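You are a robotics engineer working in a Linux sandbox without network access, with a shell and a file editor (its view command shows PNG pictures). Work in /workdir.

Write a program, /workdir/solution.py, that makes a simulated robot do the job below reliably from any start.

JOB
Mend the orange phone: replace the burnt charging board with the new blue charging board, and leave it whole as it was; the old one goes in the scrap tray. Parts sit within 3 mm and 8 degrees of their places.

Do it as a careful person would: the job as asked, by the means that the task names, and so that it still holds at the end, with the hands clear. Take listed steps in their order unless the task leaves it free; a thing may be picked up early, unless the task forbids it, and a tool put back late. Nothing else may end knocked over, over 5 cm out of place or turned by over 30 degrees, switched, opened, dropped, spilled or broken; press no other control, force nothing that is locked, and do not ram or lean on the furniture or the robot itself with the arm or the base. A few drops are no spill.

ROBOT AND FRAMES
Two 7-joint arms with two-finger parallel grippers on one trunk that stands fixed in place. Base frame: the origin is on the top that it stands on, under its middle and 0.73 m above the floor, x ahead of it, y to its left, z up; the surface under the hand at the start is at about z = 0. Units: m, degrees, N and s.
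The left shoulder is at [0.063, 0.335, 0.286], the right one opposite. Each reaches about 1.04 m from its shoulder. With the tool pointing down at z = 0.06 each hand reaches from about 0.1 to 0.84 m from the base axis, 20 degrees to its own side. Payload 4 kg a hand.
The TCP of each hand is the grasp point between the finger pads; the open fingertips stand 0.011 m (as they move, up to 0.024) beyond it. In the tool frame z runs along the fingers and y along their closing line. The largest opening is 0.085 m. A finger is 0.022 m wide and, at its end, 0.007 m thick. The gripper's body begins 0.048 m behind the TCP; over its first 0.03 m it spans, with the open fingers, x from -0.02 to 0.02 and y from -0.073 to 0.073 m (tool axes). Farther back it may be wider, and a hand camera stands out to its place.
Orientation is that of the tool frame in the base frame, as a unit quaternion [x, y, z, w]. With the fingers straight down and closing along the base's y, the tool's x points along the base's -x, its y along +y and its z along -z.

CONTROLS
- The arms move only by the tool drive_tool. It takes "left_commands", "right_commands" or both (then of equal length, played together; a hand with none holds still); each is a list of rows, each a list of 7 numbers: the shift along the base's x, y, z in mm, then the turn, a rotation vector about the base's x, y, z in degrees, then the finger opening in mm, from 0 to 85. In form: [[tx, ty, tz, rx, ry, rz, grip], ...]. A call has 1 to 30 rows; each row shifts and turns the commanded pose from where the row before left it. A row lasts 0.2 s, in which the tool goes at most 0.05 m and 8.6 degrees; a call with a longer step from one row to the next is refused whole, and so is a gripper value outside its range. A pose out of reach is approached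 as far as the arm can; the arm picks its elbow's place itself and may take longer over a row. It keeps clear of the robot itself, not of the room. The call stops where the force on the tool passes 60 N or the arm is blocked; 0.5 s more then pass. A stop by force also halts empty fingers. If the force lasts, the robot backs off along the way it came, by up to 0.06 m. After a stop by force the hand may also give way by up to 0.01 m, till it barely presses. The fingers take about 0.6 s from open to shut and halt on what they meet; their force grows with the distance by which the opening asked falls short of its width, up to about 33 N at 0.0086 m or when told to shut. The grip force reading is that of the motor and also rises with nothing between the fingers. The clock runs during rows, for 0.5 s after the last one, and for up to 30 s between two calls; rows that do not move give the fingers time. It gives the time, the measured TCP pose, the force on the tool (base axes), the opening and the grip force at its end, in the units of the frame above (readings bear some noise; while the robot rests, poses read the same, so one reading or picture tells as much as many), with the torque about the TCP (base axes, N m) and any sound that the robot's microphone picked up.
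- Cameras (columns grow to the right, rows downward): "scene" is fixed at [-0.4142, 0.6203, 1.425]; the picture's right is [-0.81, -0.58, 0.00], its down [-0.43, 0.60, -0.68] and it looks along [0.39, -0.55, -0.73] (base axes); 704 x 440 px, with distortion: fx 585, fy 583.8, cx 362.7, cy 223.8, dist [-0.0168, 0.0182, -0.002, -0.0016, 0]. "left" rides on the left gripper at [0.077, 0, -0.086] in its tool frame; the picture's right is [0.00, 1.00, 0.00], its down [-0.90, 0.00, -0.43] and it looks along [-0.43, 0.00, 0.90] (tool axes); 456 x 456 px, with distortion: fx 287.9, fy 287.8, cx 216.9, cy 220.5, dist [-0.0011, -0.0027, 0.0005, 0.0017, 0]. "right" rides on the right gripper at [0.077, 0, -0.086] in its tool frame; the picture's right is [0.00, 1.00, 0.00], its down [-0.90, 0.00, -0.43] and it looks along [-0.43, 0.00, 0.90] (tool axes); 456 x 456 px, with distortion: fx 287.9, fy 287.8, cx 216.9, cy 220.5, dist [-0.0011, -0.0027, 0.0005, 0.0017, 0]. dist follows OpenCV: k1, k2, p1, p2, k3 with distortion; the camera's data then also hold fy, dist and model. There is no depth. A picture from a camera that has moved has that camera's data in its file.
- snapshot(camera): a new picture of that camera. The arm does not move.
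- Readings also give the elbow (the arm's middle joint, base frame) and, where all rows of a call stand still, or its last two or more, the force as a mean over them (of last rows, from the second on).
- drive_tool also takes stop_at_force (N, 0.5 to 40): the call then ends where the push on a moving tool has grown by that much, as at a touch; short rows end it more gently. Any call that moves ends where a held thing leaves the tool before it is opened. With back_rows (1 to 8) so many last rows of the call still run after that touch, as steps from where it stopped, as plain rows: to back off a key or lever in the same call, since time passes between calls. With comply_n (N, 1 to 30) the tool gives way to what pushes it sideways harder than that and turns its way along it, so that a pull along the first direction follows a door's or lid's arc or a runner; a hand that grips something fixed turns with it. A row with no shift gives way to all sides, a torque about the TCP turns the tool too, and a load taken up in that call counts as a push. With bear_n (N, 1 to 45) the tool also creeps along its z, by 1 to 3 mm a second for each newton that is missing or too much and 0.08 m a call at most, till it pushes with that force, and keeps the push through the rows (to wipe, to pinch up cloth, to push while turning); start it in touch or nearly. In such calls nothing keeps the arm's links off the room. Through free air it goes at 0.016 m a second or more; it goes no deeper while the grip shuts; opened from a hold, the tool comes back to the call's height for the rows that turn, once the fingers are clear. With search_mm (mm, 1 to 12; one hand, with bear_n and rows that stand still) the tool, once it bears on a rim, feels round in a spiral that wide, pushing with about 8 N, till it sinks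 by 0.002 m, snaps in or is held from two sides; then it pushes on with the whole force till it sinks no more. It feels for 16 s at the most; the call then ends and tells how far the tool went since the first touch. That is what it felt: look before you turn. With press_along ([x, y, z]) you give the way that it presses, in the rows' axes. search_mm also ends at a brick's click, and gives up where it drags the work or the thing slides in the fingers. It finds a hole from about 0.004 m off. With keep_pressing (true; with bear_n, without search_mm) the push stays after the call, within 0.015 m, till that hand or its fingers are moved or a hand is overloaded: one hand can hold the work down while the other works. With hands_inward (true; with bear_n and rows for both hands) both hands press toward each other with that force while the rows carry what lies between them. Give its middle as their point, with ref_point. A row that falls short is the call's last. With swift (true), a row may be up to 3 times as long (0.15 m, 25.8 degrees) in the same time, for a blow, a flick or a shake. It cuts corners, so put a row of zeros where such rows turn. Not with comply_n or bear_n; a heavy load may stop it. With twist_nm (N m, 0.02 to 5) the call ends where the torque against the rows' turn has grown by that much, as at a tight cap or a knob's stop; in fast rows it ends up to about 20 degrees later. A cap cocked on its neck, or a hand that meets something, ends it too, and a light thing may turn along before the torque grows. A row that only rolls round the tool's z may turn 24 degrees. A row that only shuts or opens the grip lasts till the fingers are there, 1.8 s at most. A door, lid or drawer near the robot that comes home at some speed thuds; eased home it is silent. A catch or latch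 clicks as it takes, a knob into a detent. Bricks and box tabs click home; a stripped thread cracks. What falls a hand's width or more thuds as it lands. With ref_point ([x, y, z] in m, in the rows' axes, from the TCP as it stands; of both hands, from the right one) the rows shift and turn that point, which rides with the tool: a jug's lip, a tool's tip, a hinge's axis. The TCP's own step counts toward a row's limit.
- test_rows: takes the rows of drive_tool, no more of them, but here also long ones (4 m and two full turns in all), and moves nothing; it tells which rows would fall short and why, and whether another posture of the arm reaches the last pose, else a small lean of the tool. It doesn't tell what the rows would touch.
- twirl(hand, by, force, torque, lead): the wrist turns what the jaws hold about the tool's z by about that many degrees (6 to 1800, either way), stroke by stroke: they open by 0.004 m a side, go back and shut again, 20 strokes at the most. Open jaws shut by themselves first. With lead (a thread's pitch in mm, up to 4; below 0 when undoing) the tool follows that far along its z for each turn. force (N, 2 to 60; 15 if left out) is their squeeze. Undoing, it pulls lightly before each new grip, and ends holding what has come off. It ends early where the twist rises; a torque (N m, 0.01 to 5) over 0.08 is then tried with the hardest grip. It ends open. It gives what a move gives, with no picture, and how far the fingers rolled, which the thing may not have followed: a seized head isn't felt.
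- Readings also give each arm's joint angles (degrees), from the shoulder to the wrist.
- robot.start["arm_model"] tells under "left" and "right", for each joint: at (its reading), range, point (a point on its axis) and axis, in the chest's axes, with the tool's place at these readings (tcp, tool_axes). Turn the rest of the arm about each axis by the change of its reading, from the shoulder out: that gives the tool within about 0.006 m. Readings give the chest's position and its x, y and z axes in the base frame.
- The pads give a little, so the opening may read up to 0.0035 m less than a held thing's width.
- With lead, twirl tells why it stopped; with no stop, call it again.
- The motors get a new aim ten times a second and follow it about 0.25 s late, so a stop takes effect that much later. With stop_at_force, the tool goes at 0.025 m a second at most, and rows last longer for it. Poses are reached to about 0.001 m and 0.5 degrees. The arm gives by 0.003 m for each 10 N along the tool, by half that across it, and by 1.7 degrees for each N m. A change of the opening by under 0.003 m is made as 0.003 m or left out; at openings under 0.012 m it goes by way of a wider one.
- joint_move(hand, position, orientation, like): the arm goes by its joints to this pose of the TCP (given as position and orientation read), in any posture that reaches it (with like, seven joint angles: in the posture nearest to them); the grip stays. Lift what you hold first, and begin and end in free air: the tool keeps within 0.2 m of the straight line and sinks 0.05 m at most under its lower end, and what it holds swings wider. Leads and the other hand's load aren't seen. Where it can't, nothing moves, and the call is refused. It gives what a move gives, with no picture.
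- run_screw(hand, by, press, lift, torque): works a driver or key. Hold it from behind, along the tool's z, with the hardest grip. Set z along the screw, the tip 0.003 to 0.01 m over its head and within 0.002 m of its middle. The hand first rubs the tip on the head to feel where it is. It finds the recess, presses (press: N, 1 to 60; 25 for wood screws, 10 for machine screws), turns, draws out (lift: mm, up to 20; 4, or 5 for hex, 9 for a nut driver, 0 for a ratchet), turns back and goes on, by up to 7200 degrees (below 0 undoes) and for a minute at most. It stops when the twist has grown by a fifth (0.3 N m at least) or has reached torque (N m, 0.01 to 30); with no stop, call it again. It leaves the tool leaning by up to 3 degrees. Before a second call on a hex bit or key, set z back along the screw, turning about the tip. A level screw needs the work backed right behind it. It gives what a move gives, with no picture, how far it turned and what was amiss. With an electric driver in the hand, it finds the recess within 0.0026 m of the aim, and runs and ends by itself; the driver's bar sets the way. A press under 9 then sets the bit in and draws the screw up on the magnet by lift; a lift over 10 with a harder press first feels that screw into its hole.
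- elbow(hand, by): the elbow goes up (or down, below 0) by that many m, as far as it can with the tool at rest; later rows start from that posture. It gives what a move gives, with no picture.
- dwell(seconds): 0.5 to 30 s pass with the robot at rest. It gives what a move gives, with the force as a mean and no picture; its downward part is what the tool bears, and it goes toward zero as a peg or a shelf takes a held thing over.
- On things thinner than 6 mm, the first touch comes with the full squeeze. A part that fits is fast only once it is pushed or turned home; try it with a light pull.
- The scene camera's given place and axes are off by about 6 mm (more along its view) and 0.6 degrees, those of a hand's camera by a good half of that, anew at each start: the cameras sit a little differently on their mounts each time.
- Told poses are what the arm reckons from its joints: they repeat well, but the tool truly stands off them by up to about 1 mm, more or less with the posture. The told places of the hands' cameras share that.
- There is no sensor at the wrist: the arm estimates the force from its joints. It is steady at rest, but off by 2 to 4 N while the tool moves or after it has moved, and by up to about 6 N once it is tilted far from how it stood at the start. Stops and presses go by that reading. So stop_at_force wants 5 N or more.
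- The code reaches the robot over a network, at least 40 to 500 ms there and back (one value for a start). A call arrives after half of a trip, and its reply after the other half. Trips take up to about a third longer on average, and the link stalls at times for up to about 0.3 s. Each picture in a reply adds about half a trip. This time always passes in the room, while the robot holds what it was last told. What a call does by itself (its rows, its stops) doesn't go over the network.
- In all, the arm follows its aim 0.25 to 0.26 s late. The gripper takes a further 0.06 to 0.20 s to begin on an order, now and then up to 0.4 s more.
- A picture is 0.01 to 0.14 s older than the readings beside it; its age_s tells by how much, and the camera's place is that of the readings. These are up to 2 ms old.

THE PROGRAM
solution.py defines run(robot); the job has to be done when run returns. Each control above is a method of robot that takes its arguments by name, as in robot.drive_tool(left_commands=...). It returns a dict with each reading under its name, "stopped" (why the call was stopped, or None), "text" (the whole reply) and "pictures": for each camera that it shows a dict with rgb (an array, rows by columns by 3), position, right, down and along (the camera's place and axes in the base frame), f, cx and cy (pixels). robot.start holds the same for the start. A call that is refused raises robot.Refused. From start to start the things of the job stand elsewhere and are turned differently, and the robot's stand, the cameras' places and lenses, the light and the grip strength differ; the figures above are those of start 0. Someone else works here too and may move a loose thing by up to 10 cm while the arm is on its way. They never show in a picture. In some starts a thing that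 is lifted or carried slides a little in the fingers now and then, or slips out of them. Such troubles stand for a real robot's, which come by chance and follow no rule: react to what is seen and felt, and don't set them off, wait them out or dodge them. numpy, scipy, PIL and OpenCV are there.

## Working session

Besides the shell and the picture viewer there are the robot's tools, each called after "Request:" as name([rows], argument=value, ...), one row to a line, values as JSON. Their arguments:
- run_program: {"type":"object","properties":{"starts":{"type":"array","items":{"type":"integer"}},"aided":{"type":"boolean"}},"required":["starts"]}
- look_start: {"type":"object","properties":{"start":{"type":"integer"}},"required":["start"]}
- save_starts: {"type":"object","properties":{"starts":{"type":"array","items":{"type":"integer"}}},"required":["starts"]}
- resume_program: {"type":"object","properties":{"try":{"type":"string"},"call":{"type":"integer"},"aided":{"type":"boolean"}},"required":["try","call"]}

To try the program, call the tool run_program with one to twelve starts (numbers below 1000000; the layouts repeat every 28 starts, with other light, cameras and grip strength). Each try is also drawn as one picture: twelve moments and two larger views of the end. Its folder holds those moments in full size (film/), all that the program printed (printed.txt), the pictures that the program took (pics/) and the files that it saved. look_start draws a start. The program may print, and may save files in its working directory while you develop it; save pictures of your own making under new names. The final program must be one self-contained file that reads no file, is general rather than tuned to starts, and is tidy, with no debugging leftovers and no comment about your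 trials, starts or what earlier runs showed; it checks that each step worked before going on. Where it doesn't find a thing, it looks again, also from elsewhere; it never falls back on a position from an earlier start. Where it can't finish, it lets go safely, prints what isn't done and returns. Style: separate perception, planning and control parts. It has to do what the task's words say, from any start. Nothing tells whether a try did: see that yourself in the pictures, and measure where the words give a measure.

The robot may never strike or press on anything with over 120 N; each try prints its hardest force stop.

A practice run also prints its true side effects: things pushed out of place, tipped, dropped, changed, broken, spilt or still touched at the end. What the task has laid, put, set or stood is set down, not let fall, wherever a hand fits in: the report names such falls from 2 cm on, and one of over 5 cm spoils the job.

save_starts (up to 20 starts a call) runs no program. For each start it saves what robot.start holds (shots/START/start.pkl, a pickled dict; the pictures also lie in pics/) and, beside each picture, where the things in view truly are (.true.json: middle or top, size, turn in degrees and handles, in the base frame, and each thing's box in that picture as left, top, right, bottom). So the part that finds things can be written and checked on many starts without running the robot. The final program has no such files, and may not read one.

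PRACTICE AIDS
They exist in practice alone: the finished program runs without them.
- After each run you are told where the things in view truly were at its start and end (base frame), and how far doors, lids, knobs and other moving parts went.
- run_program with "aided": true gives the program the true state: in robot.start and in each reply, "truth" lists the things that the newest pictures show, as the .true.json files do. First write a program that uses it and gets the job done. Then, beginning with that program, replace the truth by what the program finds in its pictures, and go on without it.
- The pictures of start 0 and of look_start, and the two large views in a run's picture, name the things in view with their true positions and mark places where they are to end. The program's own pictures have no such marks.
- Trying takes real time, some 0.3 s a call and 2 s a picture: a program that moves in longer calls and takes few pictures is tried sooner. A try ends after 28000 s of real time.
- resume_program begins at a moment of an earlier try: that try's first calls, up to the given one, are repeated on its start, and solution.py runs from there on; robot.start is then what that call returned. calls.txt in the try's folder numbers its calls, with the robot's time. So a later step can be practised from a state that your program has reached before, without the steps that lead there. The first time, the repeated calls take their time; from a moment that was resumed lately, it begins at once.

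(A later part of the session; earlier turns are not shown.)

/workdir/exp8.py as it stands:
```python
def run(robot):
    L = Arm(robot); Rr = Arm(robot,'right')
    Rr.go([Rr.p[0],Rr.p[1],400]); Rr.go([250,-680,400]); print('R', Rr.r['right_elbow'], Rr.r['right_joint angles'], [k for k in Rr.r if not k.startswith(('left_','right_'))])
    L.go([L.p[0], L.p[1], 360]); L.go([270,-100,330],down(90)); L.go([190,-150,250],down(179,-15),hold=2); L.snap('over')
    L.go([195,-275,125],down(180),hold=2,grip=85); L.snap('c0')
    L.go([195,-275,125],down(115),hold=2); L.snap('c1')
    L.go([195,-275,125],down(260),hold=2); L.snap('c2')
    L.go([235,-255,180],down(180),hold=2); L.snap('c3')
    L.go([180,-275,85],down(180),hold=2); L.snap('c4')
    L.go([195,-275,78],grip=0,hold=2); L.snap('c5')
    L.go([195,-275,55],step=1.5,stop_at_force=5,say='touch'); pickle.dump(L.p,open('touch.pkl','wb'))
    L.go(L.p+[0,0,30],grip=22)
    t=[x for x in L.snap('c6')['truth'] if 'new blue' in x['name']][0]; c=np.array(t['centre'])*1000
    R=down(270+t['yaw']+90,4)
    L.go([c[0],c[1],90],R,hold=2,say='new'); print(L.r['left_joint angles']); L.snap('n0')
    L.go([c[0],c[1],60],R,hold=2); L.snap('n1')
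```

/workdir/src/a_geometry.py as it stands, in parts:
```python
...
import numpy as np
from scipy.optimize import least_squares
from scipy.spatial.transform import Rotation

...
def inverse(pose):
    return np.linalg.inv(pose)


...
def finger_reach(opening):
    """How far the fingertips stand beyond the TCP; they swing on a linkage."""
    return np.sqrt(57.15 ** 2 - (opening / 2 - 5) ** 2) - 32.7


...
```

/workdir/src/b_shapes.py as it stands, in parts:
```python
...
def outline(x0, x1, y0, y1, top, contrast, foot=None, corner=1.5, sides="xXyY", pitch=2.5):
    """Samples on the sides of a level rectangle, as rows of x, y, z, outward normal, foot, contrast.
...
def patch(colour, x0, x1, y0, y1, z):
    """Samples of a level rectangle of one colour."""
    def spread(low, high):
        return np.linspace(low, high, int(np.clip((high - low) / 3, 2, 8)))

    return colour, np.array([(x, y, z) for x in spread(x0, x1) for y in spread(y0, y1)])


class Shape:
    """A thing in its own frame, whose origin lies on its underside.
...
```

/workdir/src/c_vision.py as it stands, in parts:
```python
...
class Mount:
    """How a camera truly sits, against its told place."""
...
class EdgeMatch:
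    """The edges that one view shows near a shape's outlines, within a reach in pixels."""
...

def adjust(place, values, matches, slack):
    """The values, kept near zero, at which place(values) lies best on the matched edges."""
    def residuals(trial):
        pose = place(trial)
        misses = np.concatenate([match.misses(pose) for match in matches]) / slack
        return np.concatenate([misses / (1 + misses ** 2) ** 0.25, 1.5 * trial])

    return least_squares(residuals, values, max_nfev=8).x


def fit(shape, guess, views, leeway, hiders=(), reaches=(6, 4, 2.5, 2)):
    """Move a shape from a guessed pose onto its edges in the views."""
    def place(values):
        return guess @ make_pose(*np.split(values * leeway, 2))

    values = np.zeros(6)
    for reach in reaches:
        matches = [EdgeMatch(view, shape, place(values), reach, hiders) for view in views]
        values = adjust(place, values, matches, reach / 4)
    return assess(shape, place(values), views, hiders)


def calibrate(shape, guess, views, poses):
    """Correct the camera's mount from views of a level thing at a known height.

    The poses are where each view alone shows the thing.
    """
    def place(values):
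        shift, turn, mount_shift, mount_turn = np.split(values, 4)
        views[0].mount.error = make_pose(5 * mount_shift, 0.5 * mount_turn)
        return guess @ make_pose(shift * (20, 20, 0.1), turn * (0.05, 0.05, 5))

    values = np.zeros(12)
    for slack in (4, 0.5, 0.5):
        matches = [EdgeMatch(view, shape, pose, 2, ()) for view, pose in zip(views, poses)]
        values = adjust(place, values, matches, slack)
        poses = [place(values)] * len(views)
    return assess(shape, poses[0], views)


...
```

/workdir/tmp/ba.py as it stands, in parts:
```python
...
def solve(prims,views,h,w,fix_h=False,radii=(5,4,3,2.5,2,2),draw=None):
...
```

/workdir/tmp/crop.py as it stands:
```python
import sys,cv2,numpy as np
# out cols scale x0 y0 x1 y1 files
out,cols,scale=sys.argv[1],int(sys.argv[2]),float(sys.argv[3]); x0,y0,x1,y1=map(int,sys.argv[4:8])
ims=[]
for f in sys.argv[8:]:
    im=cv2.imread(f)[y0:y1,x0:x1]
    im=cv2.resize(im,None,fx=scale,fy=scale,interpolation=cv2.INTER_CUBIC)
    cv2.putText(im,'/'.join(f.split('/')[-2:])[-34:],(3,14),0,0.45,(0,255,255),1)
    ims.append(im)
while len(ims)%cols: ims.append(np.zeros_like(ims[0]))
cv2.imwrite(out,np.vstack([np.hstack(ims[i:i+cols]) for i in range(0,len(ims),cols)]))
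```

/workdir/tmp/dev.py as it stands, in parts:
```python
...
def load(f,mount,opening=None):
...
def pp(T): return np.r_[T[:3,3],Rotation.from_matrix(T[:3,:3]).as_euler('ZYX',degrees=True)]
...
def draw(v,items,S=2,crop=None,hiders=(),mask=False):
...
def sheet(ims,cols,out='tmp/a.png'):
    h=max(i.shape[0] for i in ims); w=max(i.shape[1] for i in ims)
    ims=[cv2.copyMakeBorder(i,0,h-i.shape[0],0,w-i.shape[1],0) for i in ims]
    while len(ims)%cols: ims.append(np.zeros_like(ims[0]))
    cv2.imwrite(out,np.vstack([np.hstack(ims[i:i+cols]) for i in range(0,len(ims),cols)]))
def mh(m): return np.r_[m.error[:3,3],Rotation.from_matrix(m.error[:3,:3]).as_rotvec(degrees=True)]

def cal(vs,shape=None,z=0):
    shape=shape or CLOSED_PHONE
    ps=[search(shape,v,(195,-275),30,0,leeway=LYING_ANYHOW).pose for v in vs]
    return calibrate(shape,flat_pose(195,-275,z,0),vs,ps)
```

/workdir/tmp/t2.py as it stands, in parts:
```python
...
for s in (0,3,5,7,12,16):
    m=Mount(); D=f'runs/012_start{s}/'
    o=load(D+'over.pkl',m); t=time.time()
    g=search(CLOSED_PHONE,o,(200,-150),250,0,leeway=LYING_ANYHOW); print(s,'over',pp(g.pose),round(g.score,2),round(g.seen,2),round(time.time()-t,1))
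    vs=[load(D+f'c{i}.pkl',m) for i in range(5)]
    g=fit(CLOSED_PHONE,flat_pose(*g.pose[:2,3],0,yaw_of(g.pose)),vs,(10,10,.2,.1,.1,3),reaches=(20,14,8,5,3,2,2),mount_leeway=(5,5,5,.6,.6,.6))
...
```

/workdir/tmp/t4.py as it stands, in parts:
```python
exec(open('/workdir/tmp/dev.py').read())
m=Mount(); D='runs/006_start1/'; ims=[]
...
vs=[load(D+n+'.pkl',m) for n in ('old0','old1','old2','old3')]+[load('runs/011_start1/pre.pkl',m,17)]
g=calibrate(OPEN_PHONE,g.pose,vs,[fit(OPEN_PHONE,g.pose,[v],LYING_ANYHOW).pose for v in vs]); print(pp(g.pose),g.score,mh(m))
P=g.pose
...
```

View /workdir/tmp/a.png

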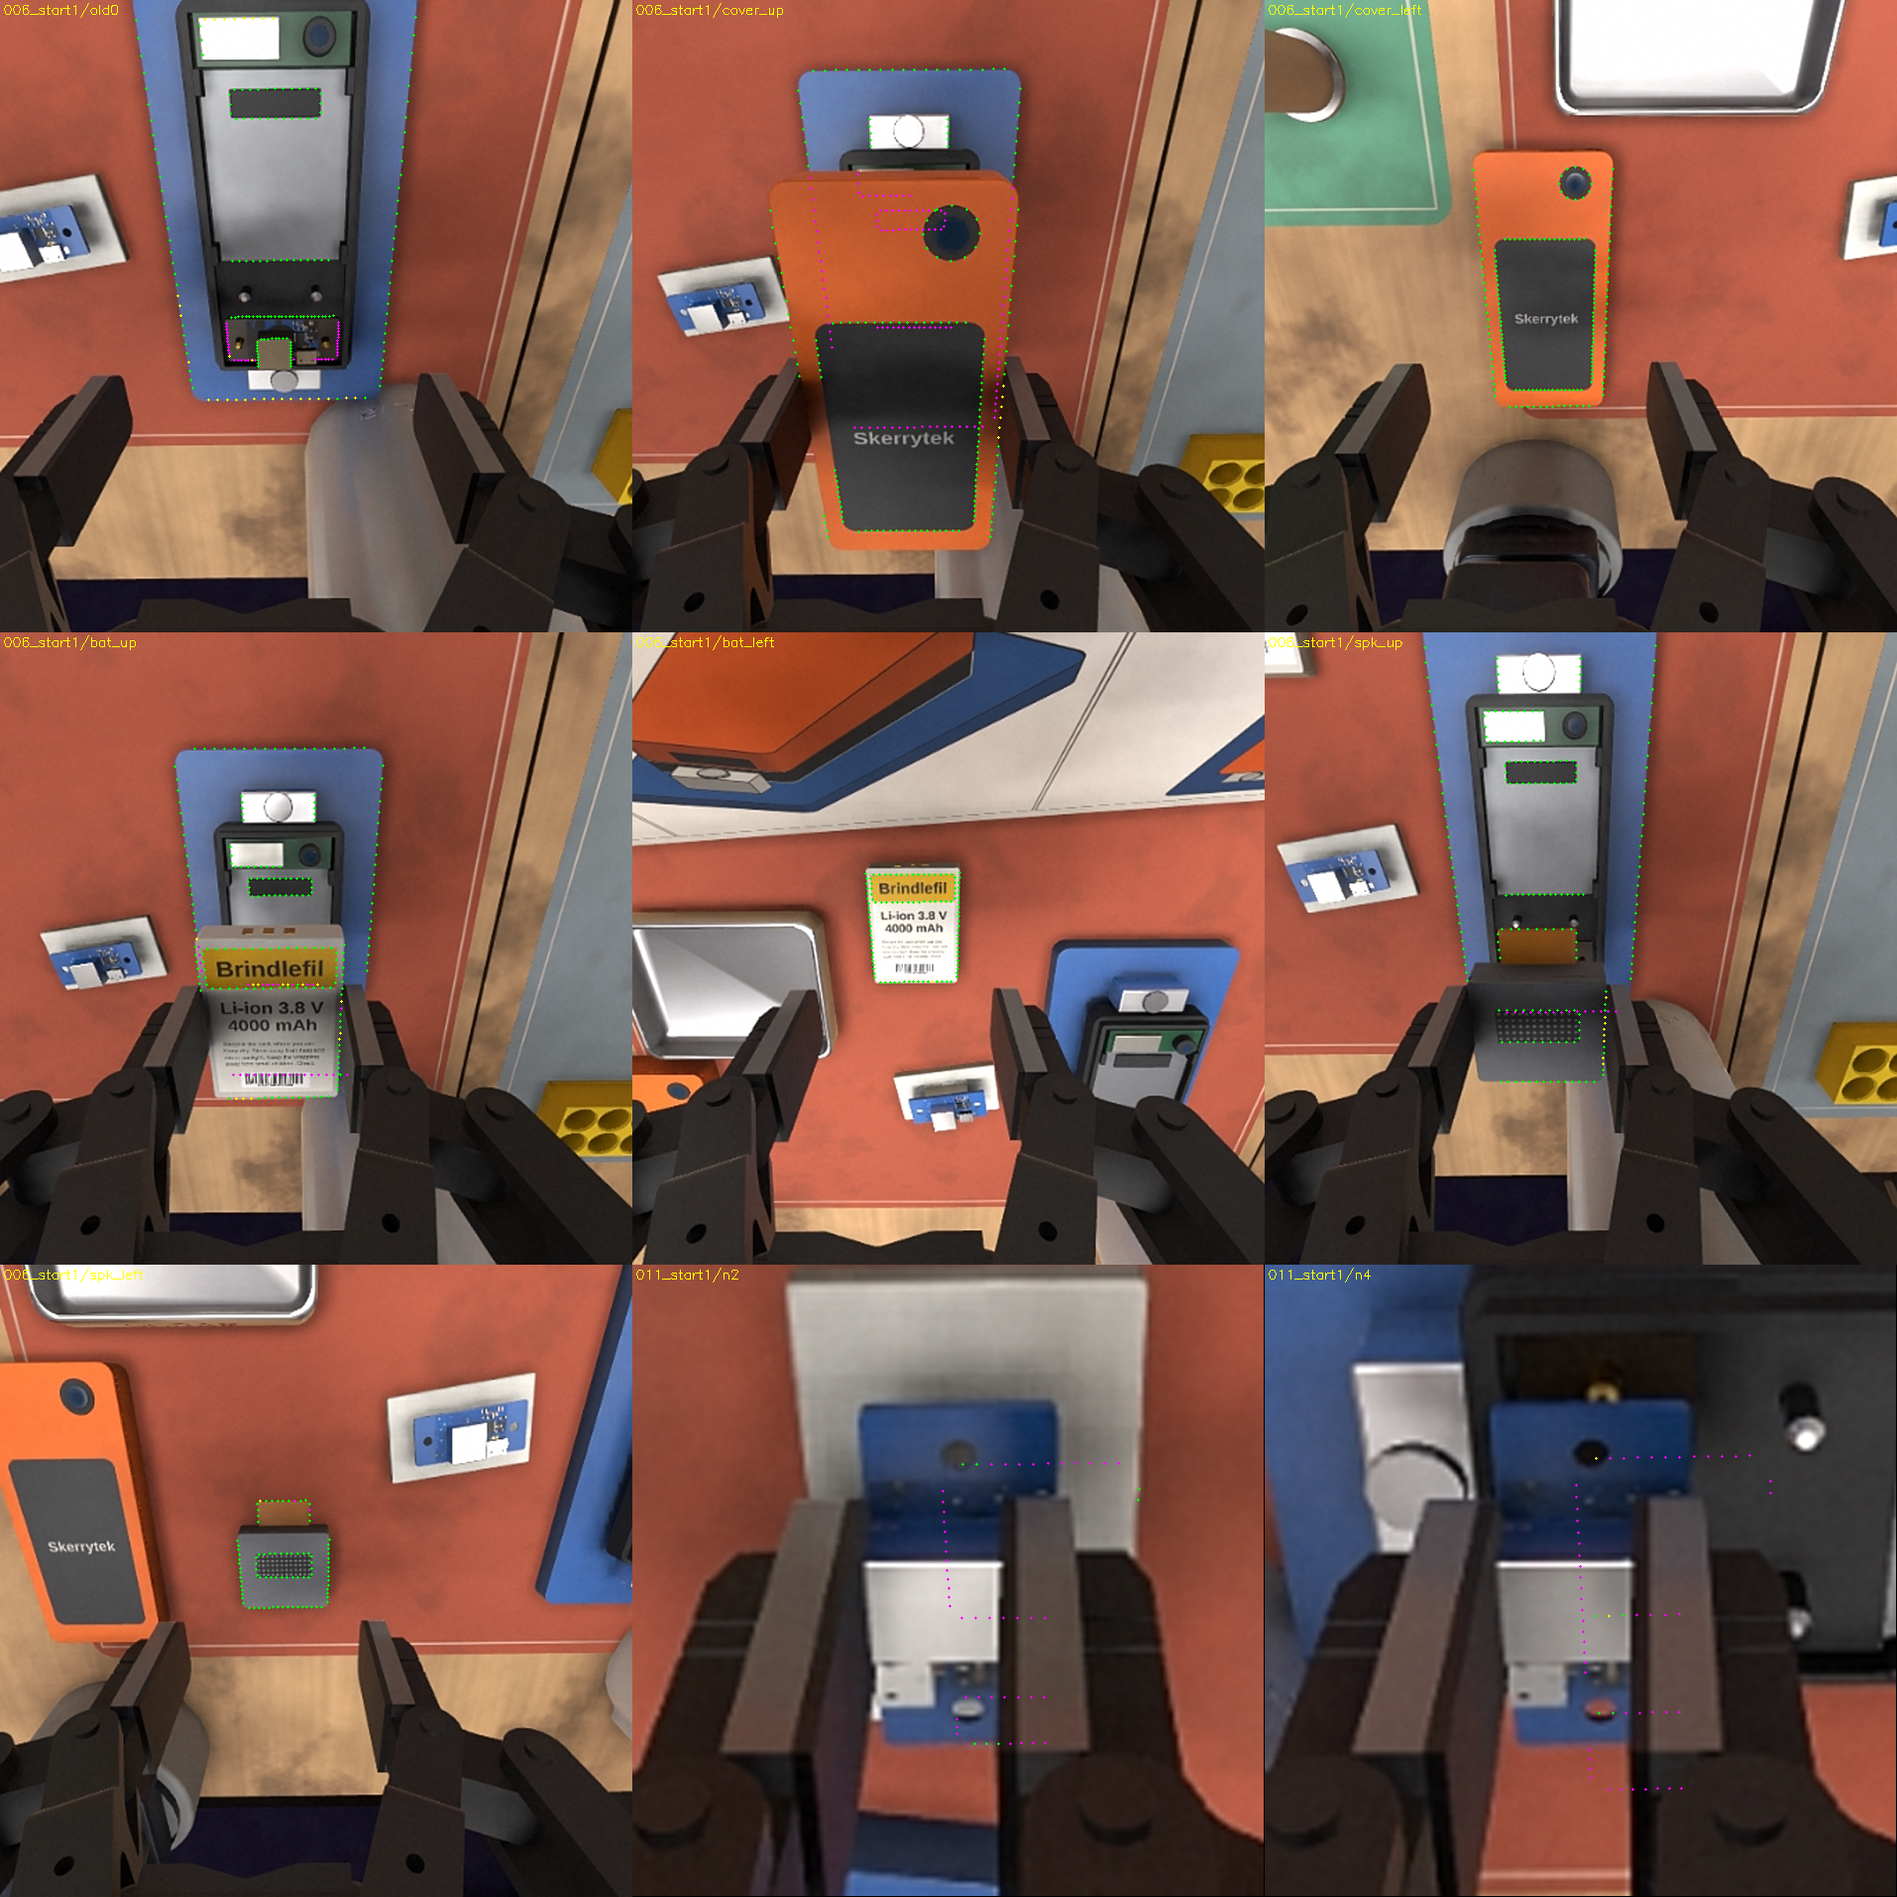

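```bash
cd /workdir; python - <<'EOF'
s=open('src/c_vision.py').read()
i=s.index('def adjust('); j=s.index('def fit(')
s=s[:i]+'''def adjust(place, values, matches, slack):
    """The values, kept near zero, at which place(values) lies best on the matched edges.

    Edges that miss by much more than the slack, in pixels, count little.
    """
    def misses(trial):
        pose = place(trial)
        return np.concatenate([match.misses(pose) for match in matches]) / slack

    unit = np.eye(len(values))
    now = misses(values)
    slopes = np.stack([(misses(values + 0.01 * nudge) - now) / 0.01 for nudge in unit], axis=1)
    step, weights = np.zeros(len(values)), 1 / (1 + now ** 2 / 4)
    for _ in range(8):
        weighted = slopes.T * weights
        step = -np.linalg.solve(weighted @ slopes + 2 * unit, weighted @ now + 2 * values)
        weights = 1 / (1 + (now + slopes @ step) ** 2 / 2) ** 2
    return values + step


'''+s[j:]
s=s.replace("for slack in (4, 0.5, 0.5):","for slack in (50, 1, 0.5):").replace("        values = adjust(place, values, matches, slack)\n","        values = adjust(place, values, matches, slack)\n")
s=s.replace('''    for slack in (50, 1, 0.5):
        matches = [EdgeMatch(view, shape, pose, 2, ()) for view, pose in zip(views, poses)]
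        values = adjust(place, values, matches, slack)
        poses''','''    for slacks in ((30, 10, 3, 1), (0.5,), (0.5,)):
        matches = [EdgeMatch(view, shape, pose, 2, ()) for view, pose in zip(views, poses)]
        for slack in slacks:
            values = adjust(place, values, matches, slack)
        poses''')
open('src/c_vision.py','w').write(s)
s=open('src/a_geometry.py').read().replace("from scipy.optimize import least_squares\n",""); open('src/a_geometry.py','w').write(s)
EOF
sed -i 's/fit(OPEN_PHONE,g.pose,\[v\],LYING_ANYHOW).pose/fit(OPEN_PHONE,g.pose,[v],LYING_ANYHOW,reaches=(20,12,6,3,2)).pose/' tmp/t4.py; python tmp/t4.py
```

```text
[ 196.81 -267.63   -0.01   -0.08    0.03   -0.02] 0.9391617383640488 [ 2.23 -1.29  2.76  0.12  0.32  0.58]
[ 194.88 -273.61    0.2    -0.09    0.06   -0.01] 0.9267601946261782 [ 8.33 -0.23  3.19 -0.15  0.28  0.54]
old0.pkl [ 0.19  0.06  0.   -0.01  0.09  0.01] 0.98 burnt [-47.82  -0.14  26.02   0.03  -0.09  -0.01] 0.27
old1.pkl [-0.18 -0.06 -0.06  0.03  0.08 -0.04] 0.92 burnt [-47.92  -0.14  26.02   0.14  -0.08   0.04] 0.23
old2.pkl [-0.01  0.02 -0.05 -0.02  0.03  0.  ] 0.95 burnt [-48.     0.22  26.     0.12  -0.03  -0.01] 0.53
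old3.pkl [-0.01 -0.12 -0.08 -0.01  0.02  0.03] 0.95 burnt [-48.25   0.73  26.09   0.9   -0.03  -0.02] 0.16
/pre.pkl [-0.03  0.27  0.54 -0.03  0.05 -0.01] 0.96 burnt [-48.33   0.07  25.34   1.36  -0.05   0.01] 0.15
cover pre in phone [ 0.24 -0.02 26.39  0.04  0.31 -0.04] hand [  0.65   1.2  -62.02  -0.16   0.37  -0.39] 0.99 1.0 phone [0.   0.   0.23 0.03] 0.98
cover grip in phone [ 0.27  0.19 26.53  0.02  0.4   0.12] hand [ -0.32   1.4  -22.18  -0.07   0.46  -0.12] 0.94 0.88 phone [-0.04  0.18  0.38  0.04] 0.84
cover up in phone [-0.12 -0.3  87.82  0.04  0.35 -0.06] hand [ -0.08   1.01 -22.18  -0.04   0.52  -0.07] 0.94 0.84 phone [-0.37 -0.06  0.27  0.04] 0.99
cover put in phone [-45.6  264.63   0.35   0.03   0.38   0.09] hand [ -0.02   1.05 -22.36  -0.06   0.45  -0.03] 0.96 0.92 phone [ 0.  0. -0. -0.] 0.0
    left [149.69  -8.75   0.46  -0.06   0.34  -0.01] 0.99
bat pre in phone [14.92  0.41 27.84  0.03  0.96 -0.1 ] hand [ -1.97   1.85 -66.08  -0.06   1.02  -0.23] 0.99 1.0 phone [-0.22  0.41  0.57  0.01] 0.99
bat grip in phone [15.28  0.15 27.54  0.18  0.83 -0.17] hand [ -2.46   1.28 -26.36  -0.02   1.24  -0.07] 0.87 0.77 phone [-0.05 -0.01  0.12  0.05] 0.91
bat up in phone [14.25 -0.02 88.27 -0.02  1.5   0.9 ] hand [ -2.87   1.62 -26.04  -0.22   1.56   0.77] 0.78 0.86 phone [-0.26  0.12  0.17 -0.01] 0.99
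bat put in phone [102.51 115.29  -0.36   0.16   0.97  -0.13] hand [ -2.65   1.22 -26.78   0.19   1.26  -0.14] 0.97 1.0 phone [-0.2  -0.    0.16 -0.  ] 0.0
    left [ 297.7  -158.44    0.08   -0.05    0.36   -0.03] 0.98
spk pre in phone [-30.81   0.02  25.82   0.06   0.32   0.18] hand [ -0.97   1.26 -68.94   0.08   0.26   0.17] 0.88 1.0 phone [0.05 0.01 0.29 0.02] 0.98
spk grip in phone [-31.23   0.11  25.08   0.05   0.46  -0.21] hand [ -1.94   1.37 -30.68   0.07   0.75  -0.57] 0.92 0.86 phone [0.26 0.01 0.02 0.01] 0.97
spk up in phone [-31.66  -0.61  84.55   0.29   0.24  -0.84] hand [ -0.95   1.18 -30.22   0.32   0.42  -0.97] 0.83 0.86 phone [-0.02 -0.23 -0.26 -0.  ] 0.98
spk put in phone [-66.44 174.12  -0.68   0.15   0.13   0.13] hand [ -1.63   1.35 -30.75   0.18   0.08   0.  ] 0.94 1.0 phone [ 0.  0. -0. -0.] 0.0
    left [128.84 -99.17  -0.33   0.11   0.03   0.01] 0.79
n0 [ 185.35 -175.93   13.71    9.05   -0.67   -0.24] hand [  0.09  -2.8  -66.54 -90.01  -0.41   4.66] 0.92 0.79
n1 [ 185.2  -176.49   12.7     8.72   -0.37   -0.72] hand [ -1.84  -1.98 -41.82 -90.31  -0.08   4.18] 0.93 0.69
n2 [ 184.59 -176.54   13.42    9.29    0.14   -0.74] hand [ -3.05  -2.15 -29.16 -89.7    0.29   4.23] 0.91 0.42
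n3 [ 185.07 -175.82   45.24    9.11   -0.2     0.13] hand [ -2.58  -2.01 -29.3  -89.91  -0.03   5.1 ] 0.75 0.4
n4 [ 145.93 -273.62   40.27    0.17   -0.04   -0.72] hand [ -2.21  -2.02 -28.25 -89.74   0.19   4.38] 0.92 0.4
n5 [ 146.94 -276.43   34.41   -0.13    0.43   -0.17] hand [ -1.91  -1.83 -28.01 -89.99   0.68   5.42] 0.86 0.41
```

```bash
cd /workdir; python tmp/crop.py tmp/a.png 2 2.6 50 240 400 400 runs/006_start1/fing80.png runs/006_start1/fing56.png runs/006_start1/fing42.png runs/006_start1/fing14.png runs/006_start1/fing0.png runs/012_start3/c1.png runs/012_start7/c2.png runs/012_start0/c3.png
```

```text
(no output)
```

View /workdir/tmp/a.png

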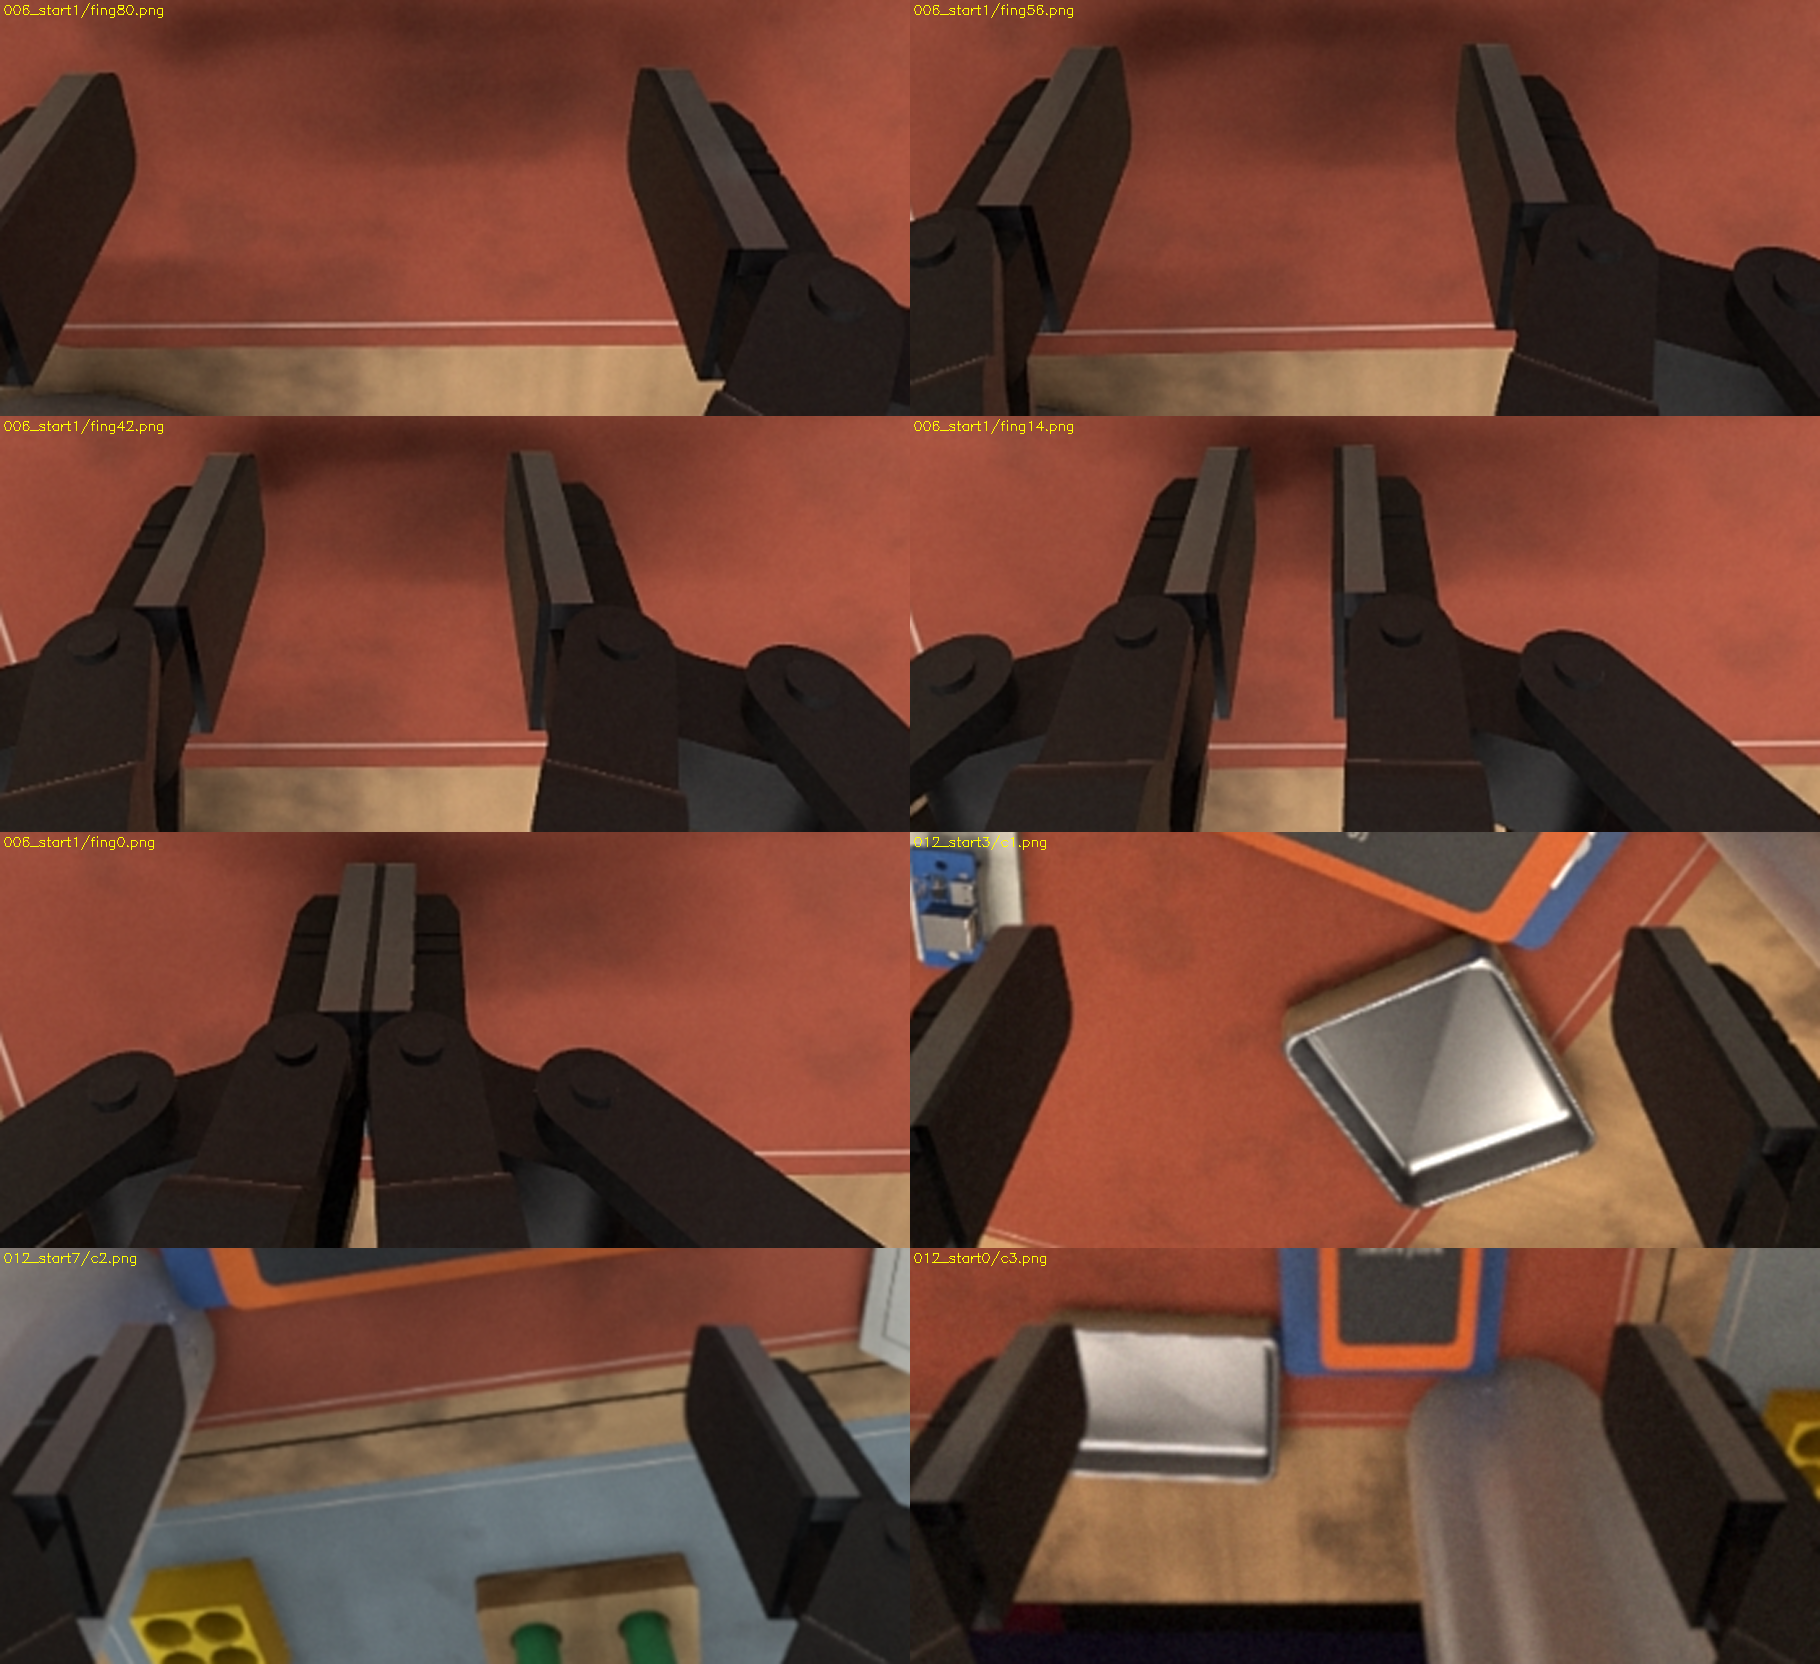

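```bash
cd /workdir; cat > tmp/t5.py <<'EOF'
exec(open('/workdir/tmp/dev.py').read())
# frame: z = tool x, x = tool z, y = -tool y
F=np.array([[0,0,1,0],[0,-1,0,0],[1,0,0,0],[0,0,0,1.]])
def fingers(w):
    t=finger_reach(w); h=w/2
    e=outline(t-10,t,h+1,h+7,11,DARKER,sides='XY',pitch=1,corner=1)+outline(t-10,t,-h-7,-h-1,11,DARKER,sides='Xy',pitch=1,corner=1)+outline(t-34,t-3,h,h+7,-11,DARKER,sides='y')+outline(t-34,t-3,-h-7,-h,-11,DARKER,sides='Y')
    return Shape('f',0,e,[patch('dark',t-20,t-10,h+2,h+5,11)],[(500,501,0,1,0,1)])
ims=[]
for s in (0,3,5,7,12,16):
    m=Mount(); D=f'runs/012_start{s}/'
    vs=[load(D+f'c{i}.pkl',m) for i in range(5)]
    tz=pickle.load(open(D+'touch.pkl','rb'))[2]-24.0-42
    g=cal(vs); print(s,pp(g.pose),round(g.score,2),mh(m),'touch',round(tz,2))
    for v,w in [(vs[1],85),(vs[2],85),(vs[3],85),(load(D+'n0.pkl',m),22)]:
        v.hiders=[]; k=fit(fingers(w),v.tool@F,[v],(3,3,3,.05,.05,.05),reaches=(8,5,3,2,2)); print('    ',w,(inverse(v.tool)@k.pose)[:3,3],end='')
        if s in(3,7) and v is not vs[2] and v is not vs[1]: ims.append(draw(v,[(fingers(w),k.pose)],2.5,(220,300,150)))
    print()
sheet(ims,2)
EOF
python tmp/t5.py
```

```text
0 [ 195.95 -274.55    0.      0.03    0.06    0.02] 0.92 [ 0.07 -0.19 -0.78  0.04 -0.02  0.14] touch -0.2
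     85 [ 1.08 -0.91 -4.15]     85 [ 1.31  0.82 -3.93]     85 [ 2.01 -0.43 -4.27]     22 [-1.37  0.84 -0.42]
3 [ 196.7  -276.46   -0.      0.04    0.05    0.04] 0.92 [ 0.83 -2.26  5.6  -0.21  0.   -0.34] touch 0.1
     85 [ 1.49 -0.12 -3.3 ]     85 [ 0.19  1.81 -3.37]     85 [ 1.27  1.21 -3.11]     22 [-1.29  1.59 -4.05]
5 [ 195.6  -275.08   -0.      0.02    0.08    0.03] 0.96 [-4.26  2.76  5.17 -0.18 -0.26 -0.33] touch 0.0
     85 [ 0.76 -0.63 -3.46]     85 [ 0.27  0.85 -3.21]     85 [ 1.09  0.23 -3.3 ]     22 [-1.28  0.93 -1.42]
7 [ 196.82 -275.48   -0.      0.09    0.05   -0.  ] 0.88 [-0.42 -1.04 -4.32 -0.05  0.25 -0.23] touch 0.0
     85 [ 0.97 -0.83 -3.17]     85 [ 0.62  1.69 -3.88]     85 [ 2.19  0.31 -4.02]     22 [-1.26  1.43 -2.65]
12 [ 194.75 -274.53    0.      0.09    0.02   -0.01] 0.94 [-3.08  1.36  7.7   0.23  0.11 -0.31] touch 0.2
     85 [-0.45  0.47 -3.16]     85 [ 0.39 -0.52 -3.18]     85 [-1.19 -0.41 -2.47]     22 [-1.97 -0.81 -0.94]
16 [ 195.59 -275.79    0.     -0.32    0.05   -0.  ] 0.93 [-0.81  1.95  1.59  0.18  0.11 -0.17] touch 0.3
     85 [ 1.73 -0.76 -4.03]     85 [-0.28  0.75 -3.7 ]     85 [ 1.45  0.57 -4.2 ]     22 [-2.48  0.13 -1.28]
```

View /workdir/tmp/a.png

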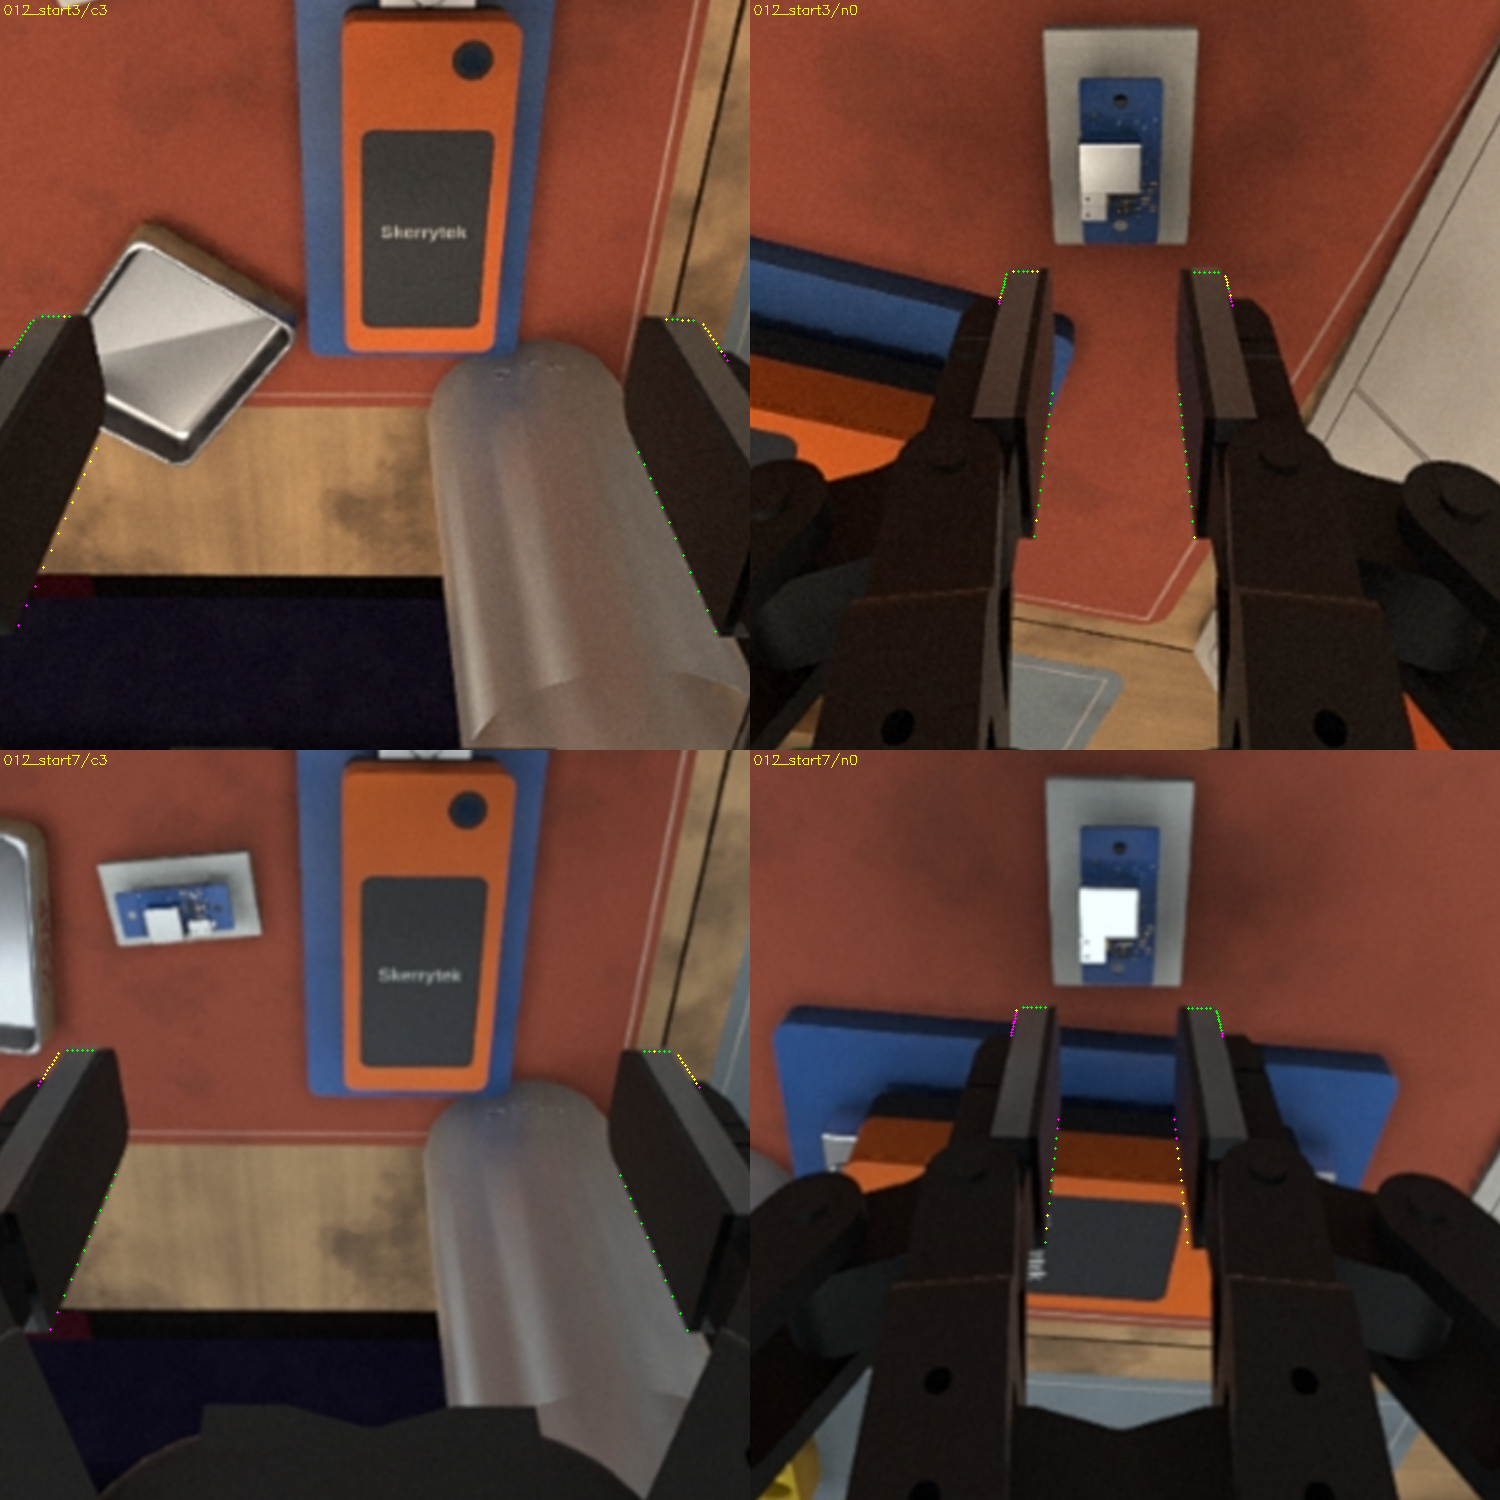

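```bash
cd /workdir; cat > tmp/t6.py <<'EOF'
exec(open('/workdir/tmp/dev.py').read())
for s in (3,7,12):
    m=Mount(); D=f'runs/012_start{s}/'
    for n in ('over','c0','c1','c2','c3','c4','n0','n1'):
        v=load(D+n+'.pkl',m); C=inverse(v.tool)@v.told
        g=v.image.mean(2); 
        print(s,n,C[:3,3],Rotation.from_matrix(C[:3,:3]).as_rotvec(degrees=True))
ims=[]
for n in ('c0','c1','c2','c3'):
    v=load('runs/012_start7/'+n+'.pkl',m)
    for x in (95,335):
        im=draw(v,[],8,(x,295,28)); im[::40,::4]=(0,255,0); im[::4,::40]=(0,255,0); ims.append(im)
sheet(ims[::2]+ims[1::2],4)
EOF
python tmp/t6.py
```

```text
3 over [ 78.26   0.42 -86.01] [-19.98 -19.95  88.39]
3 c0 [ 77.85   0.27 -86.49] [-20.05 -19.94  88.45]
3 c1 [ 77.67  -0.59 -86.77] [-19.88 -19.97  88.39]
3 c2 [ 76.62   1.11 -86.19] [-20.1  -20.    88.38]
3 c3 [ 78.12   0.52 -86.23] [-19.99 -20.06  88.41]
3 c4 [ 78.02   0.14 -86.53] [-20.08 -19.96  88.39]
3 n0 [ 75.91   1.1  -86.42] [-20.03 -20.01  88.44]
3 n1 [ 76.01   1.13 -86.23] [-20.03 -20.    88.44]
7 over [ 78.27   0.06 -86.42] [-20.07 -19.85  88.33]
7 c0 [ 78.3   0.  -86.3] [-20.   -19.92  88.37]
7 c1 [ 77.39  -1.18 -86.43] [-19.8  -19.94  88.37]
7 c2 [ 76.87   1.27 -86.42] [-20.21 -19.93  88.45]
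7 c3 [ 78.16  -0.09 -86.21] [-20.02 -19.82  88.42]
7 c4 [ 78.15   0.47 -86.11] [-20.02 -19.86  88.5 ]
7 n0 [ 76.58   1.5  -86.44] [-20.09 -20.07  88.36]
7 n1 [ 76.39   1.65 -86.2 ] [-20.19 -20.07  88.41]
12 over [ 75.95  -0.53 -86.74] [-19.96 -19.94  88.45]
12 c0 [ 76.33  -0.35 -86.45] [-19.97 -20.02  88.46]
12 c1 [ 76.05   0.45 -86.59] [-19.94 -19.92  88.5 ]
12 c2 [ 77.09  -0.58 -86.52] [-20.02 -20.01  88.49]
12 c3 [ 75.85  -0.65 -86.5 ] [-19.92 -19.93  88.44]
12 c4 [ 76.05  -0.35 -86.4 ] [-19.9  -19.9   88.43]
12 n0 [ 76.7   -0.85 -86.11] [-20.05 -20.05  88.54]
12 n1 [ 76.91  -1.04 -86.22] [-20.01 -20.    88.4 ]
```

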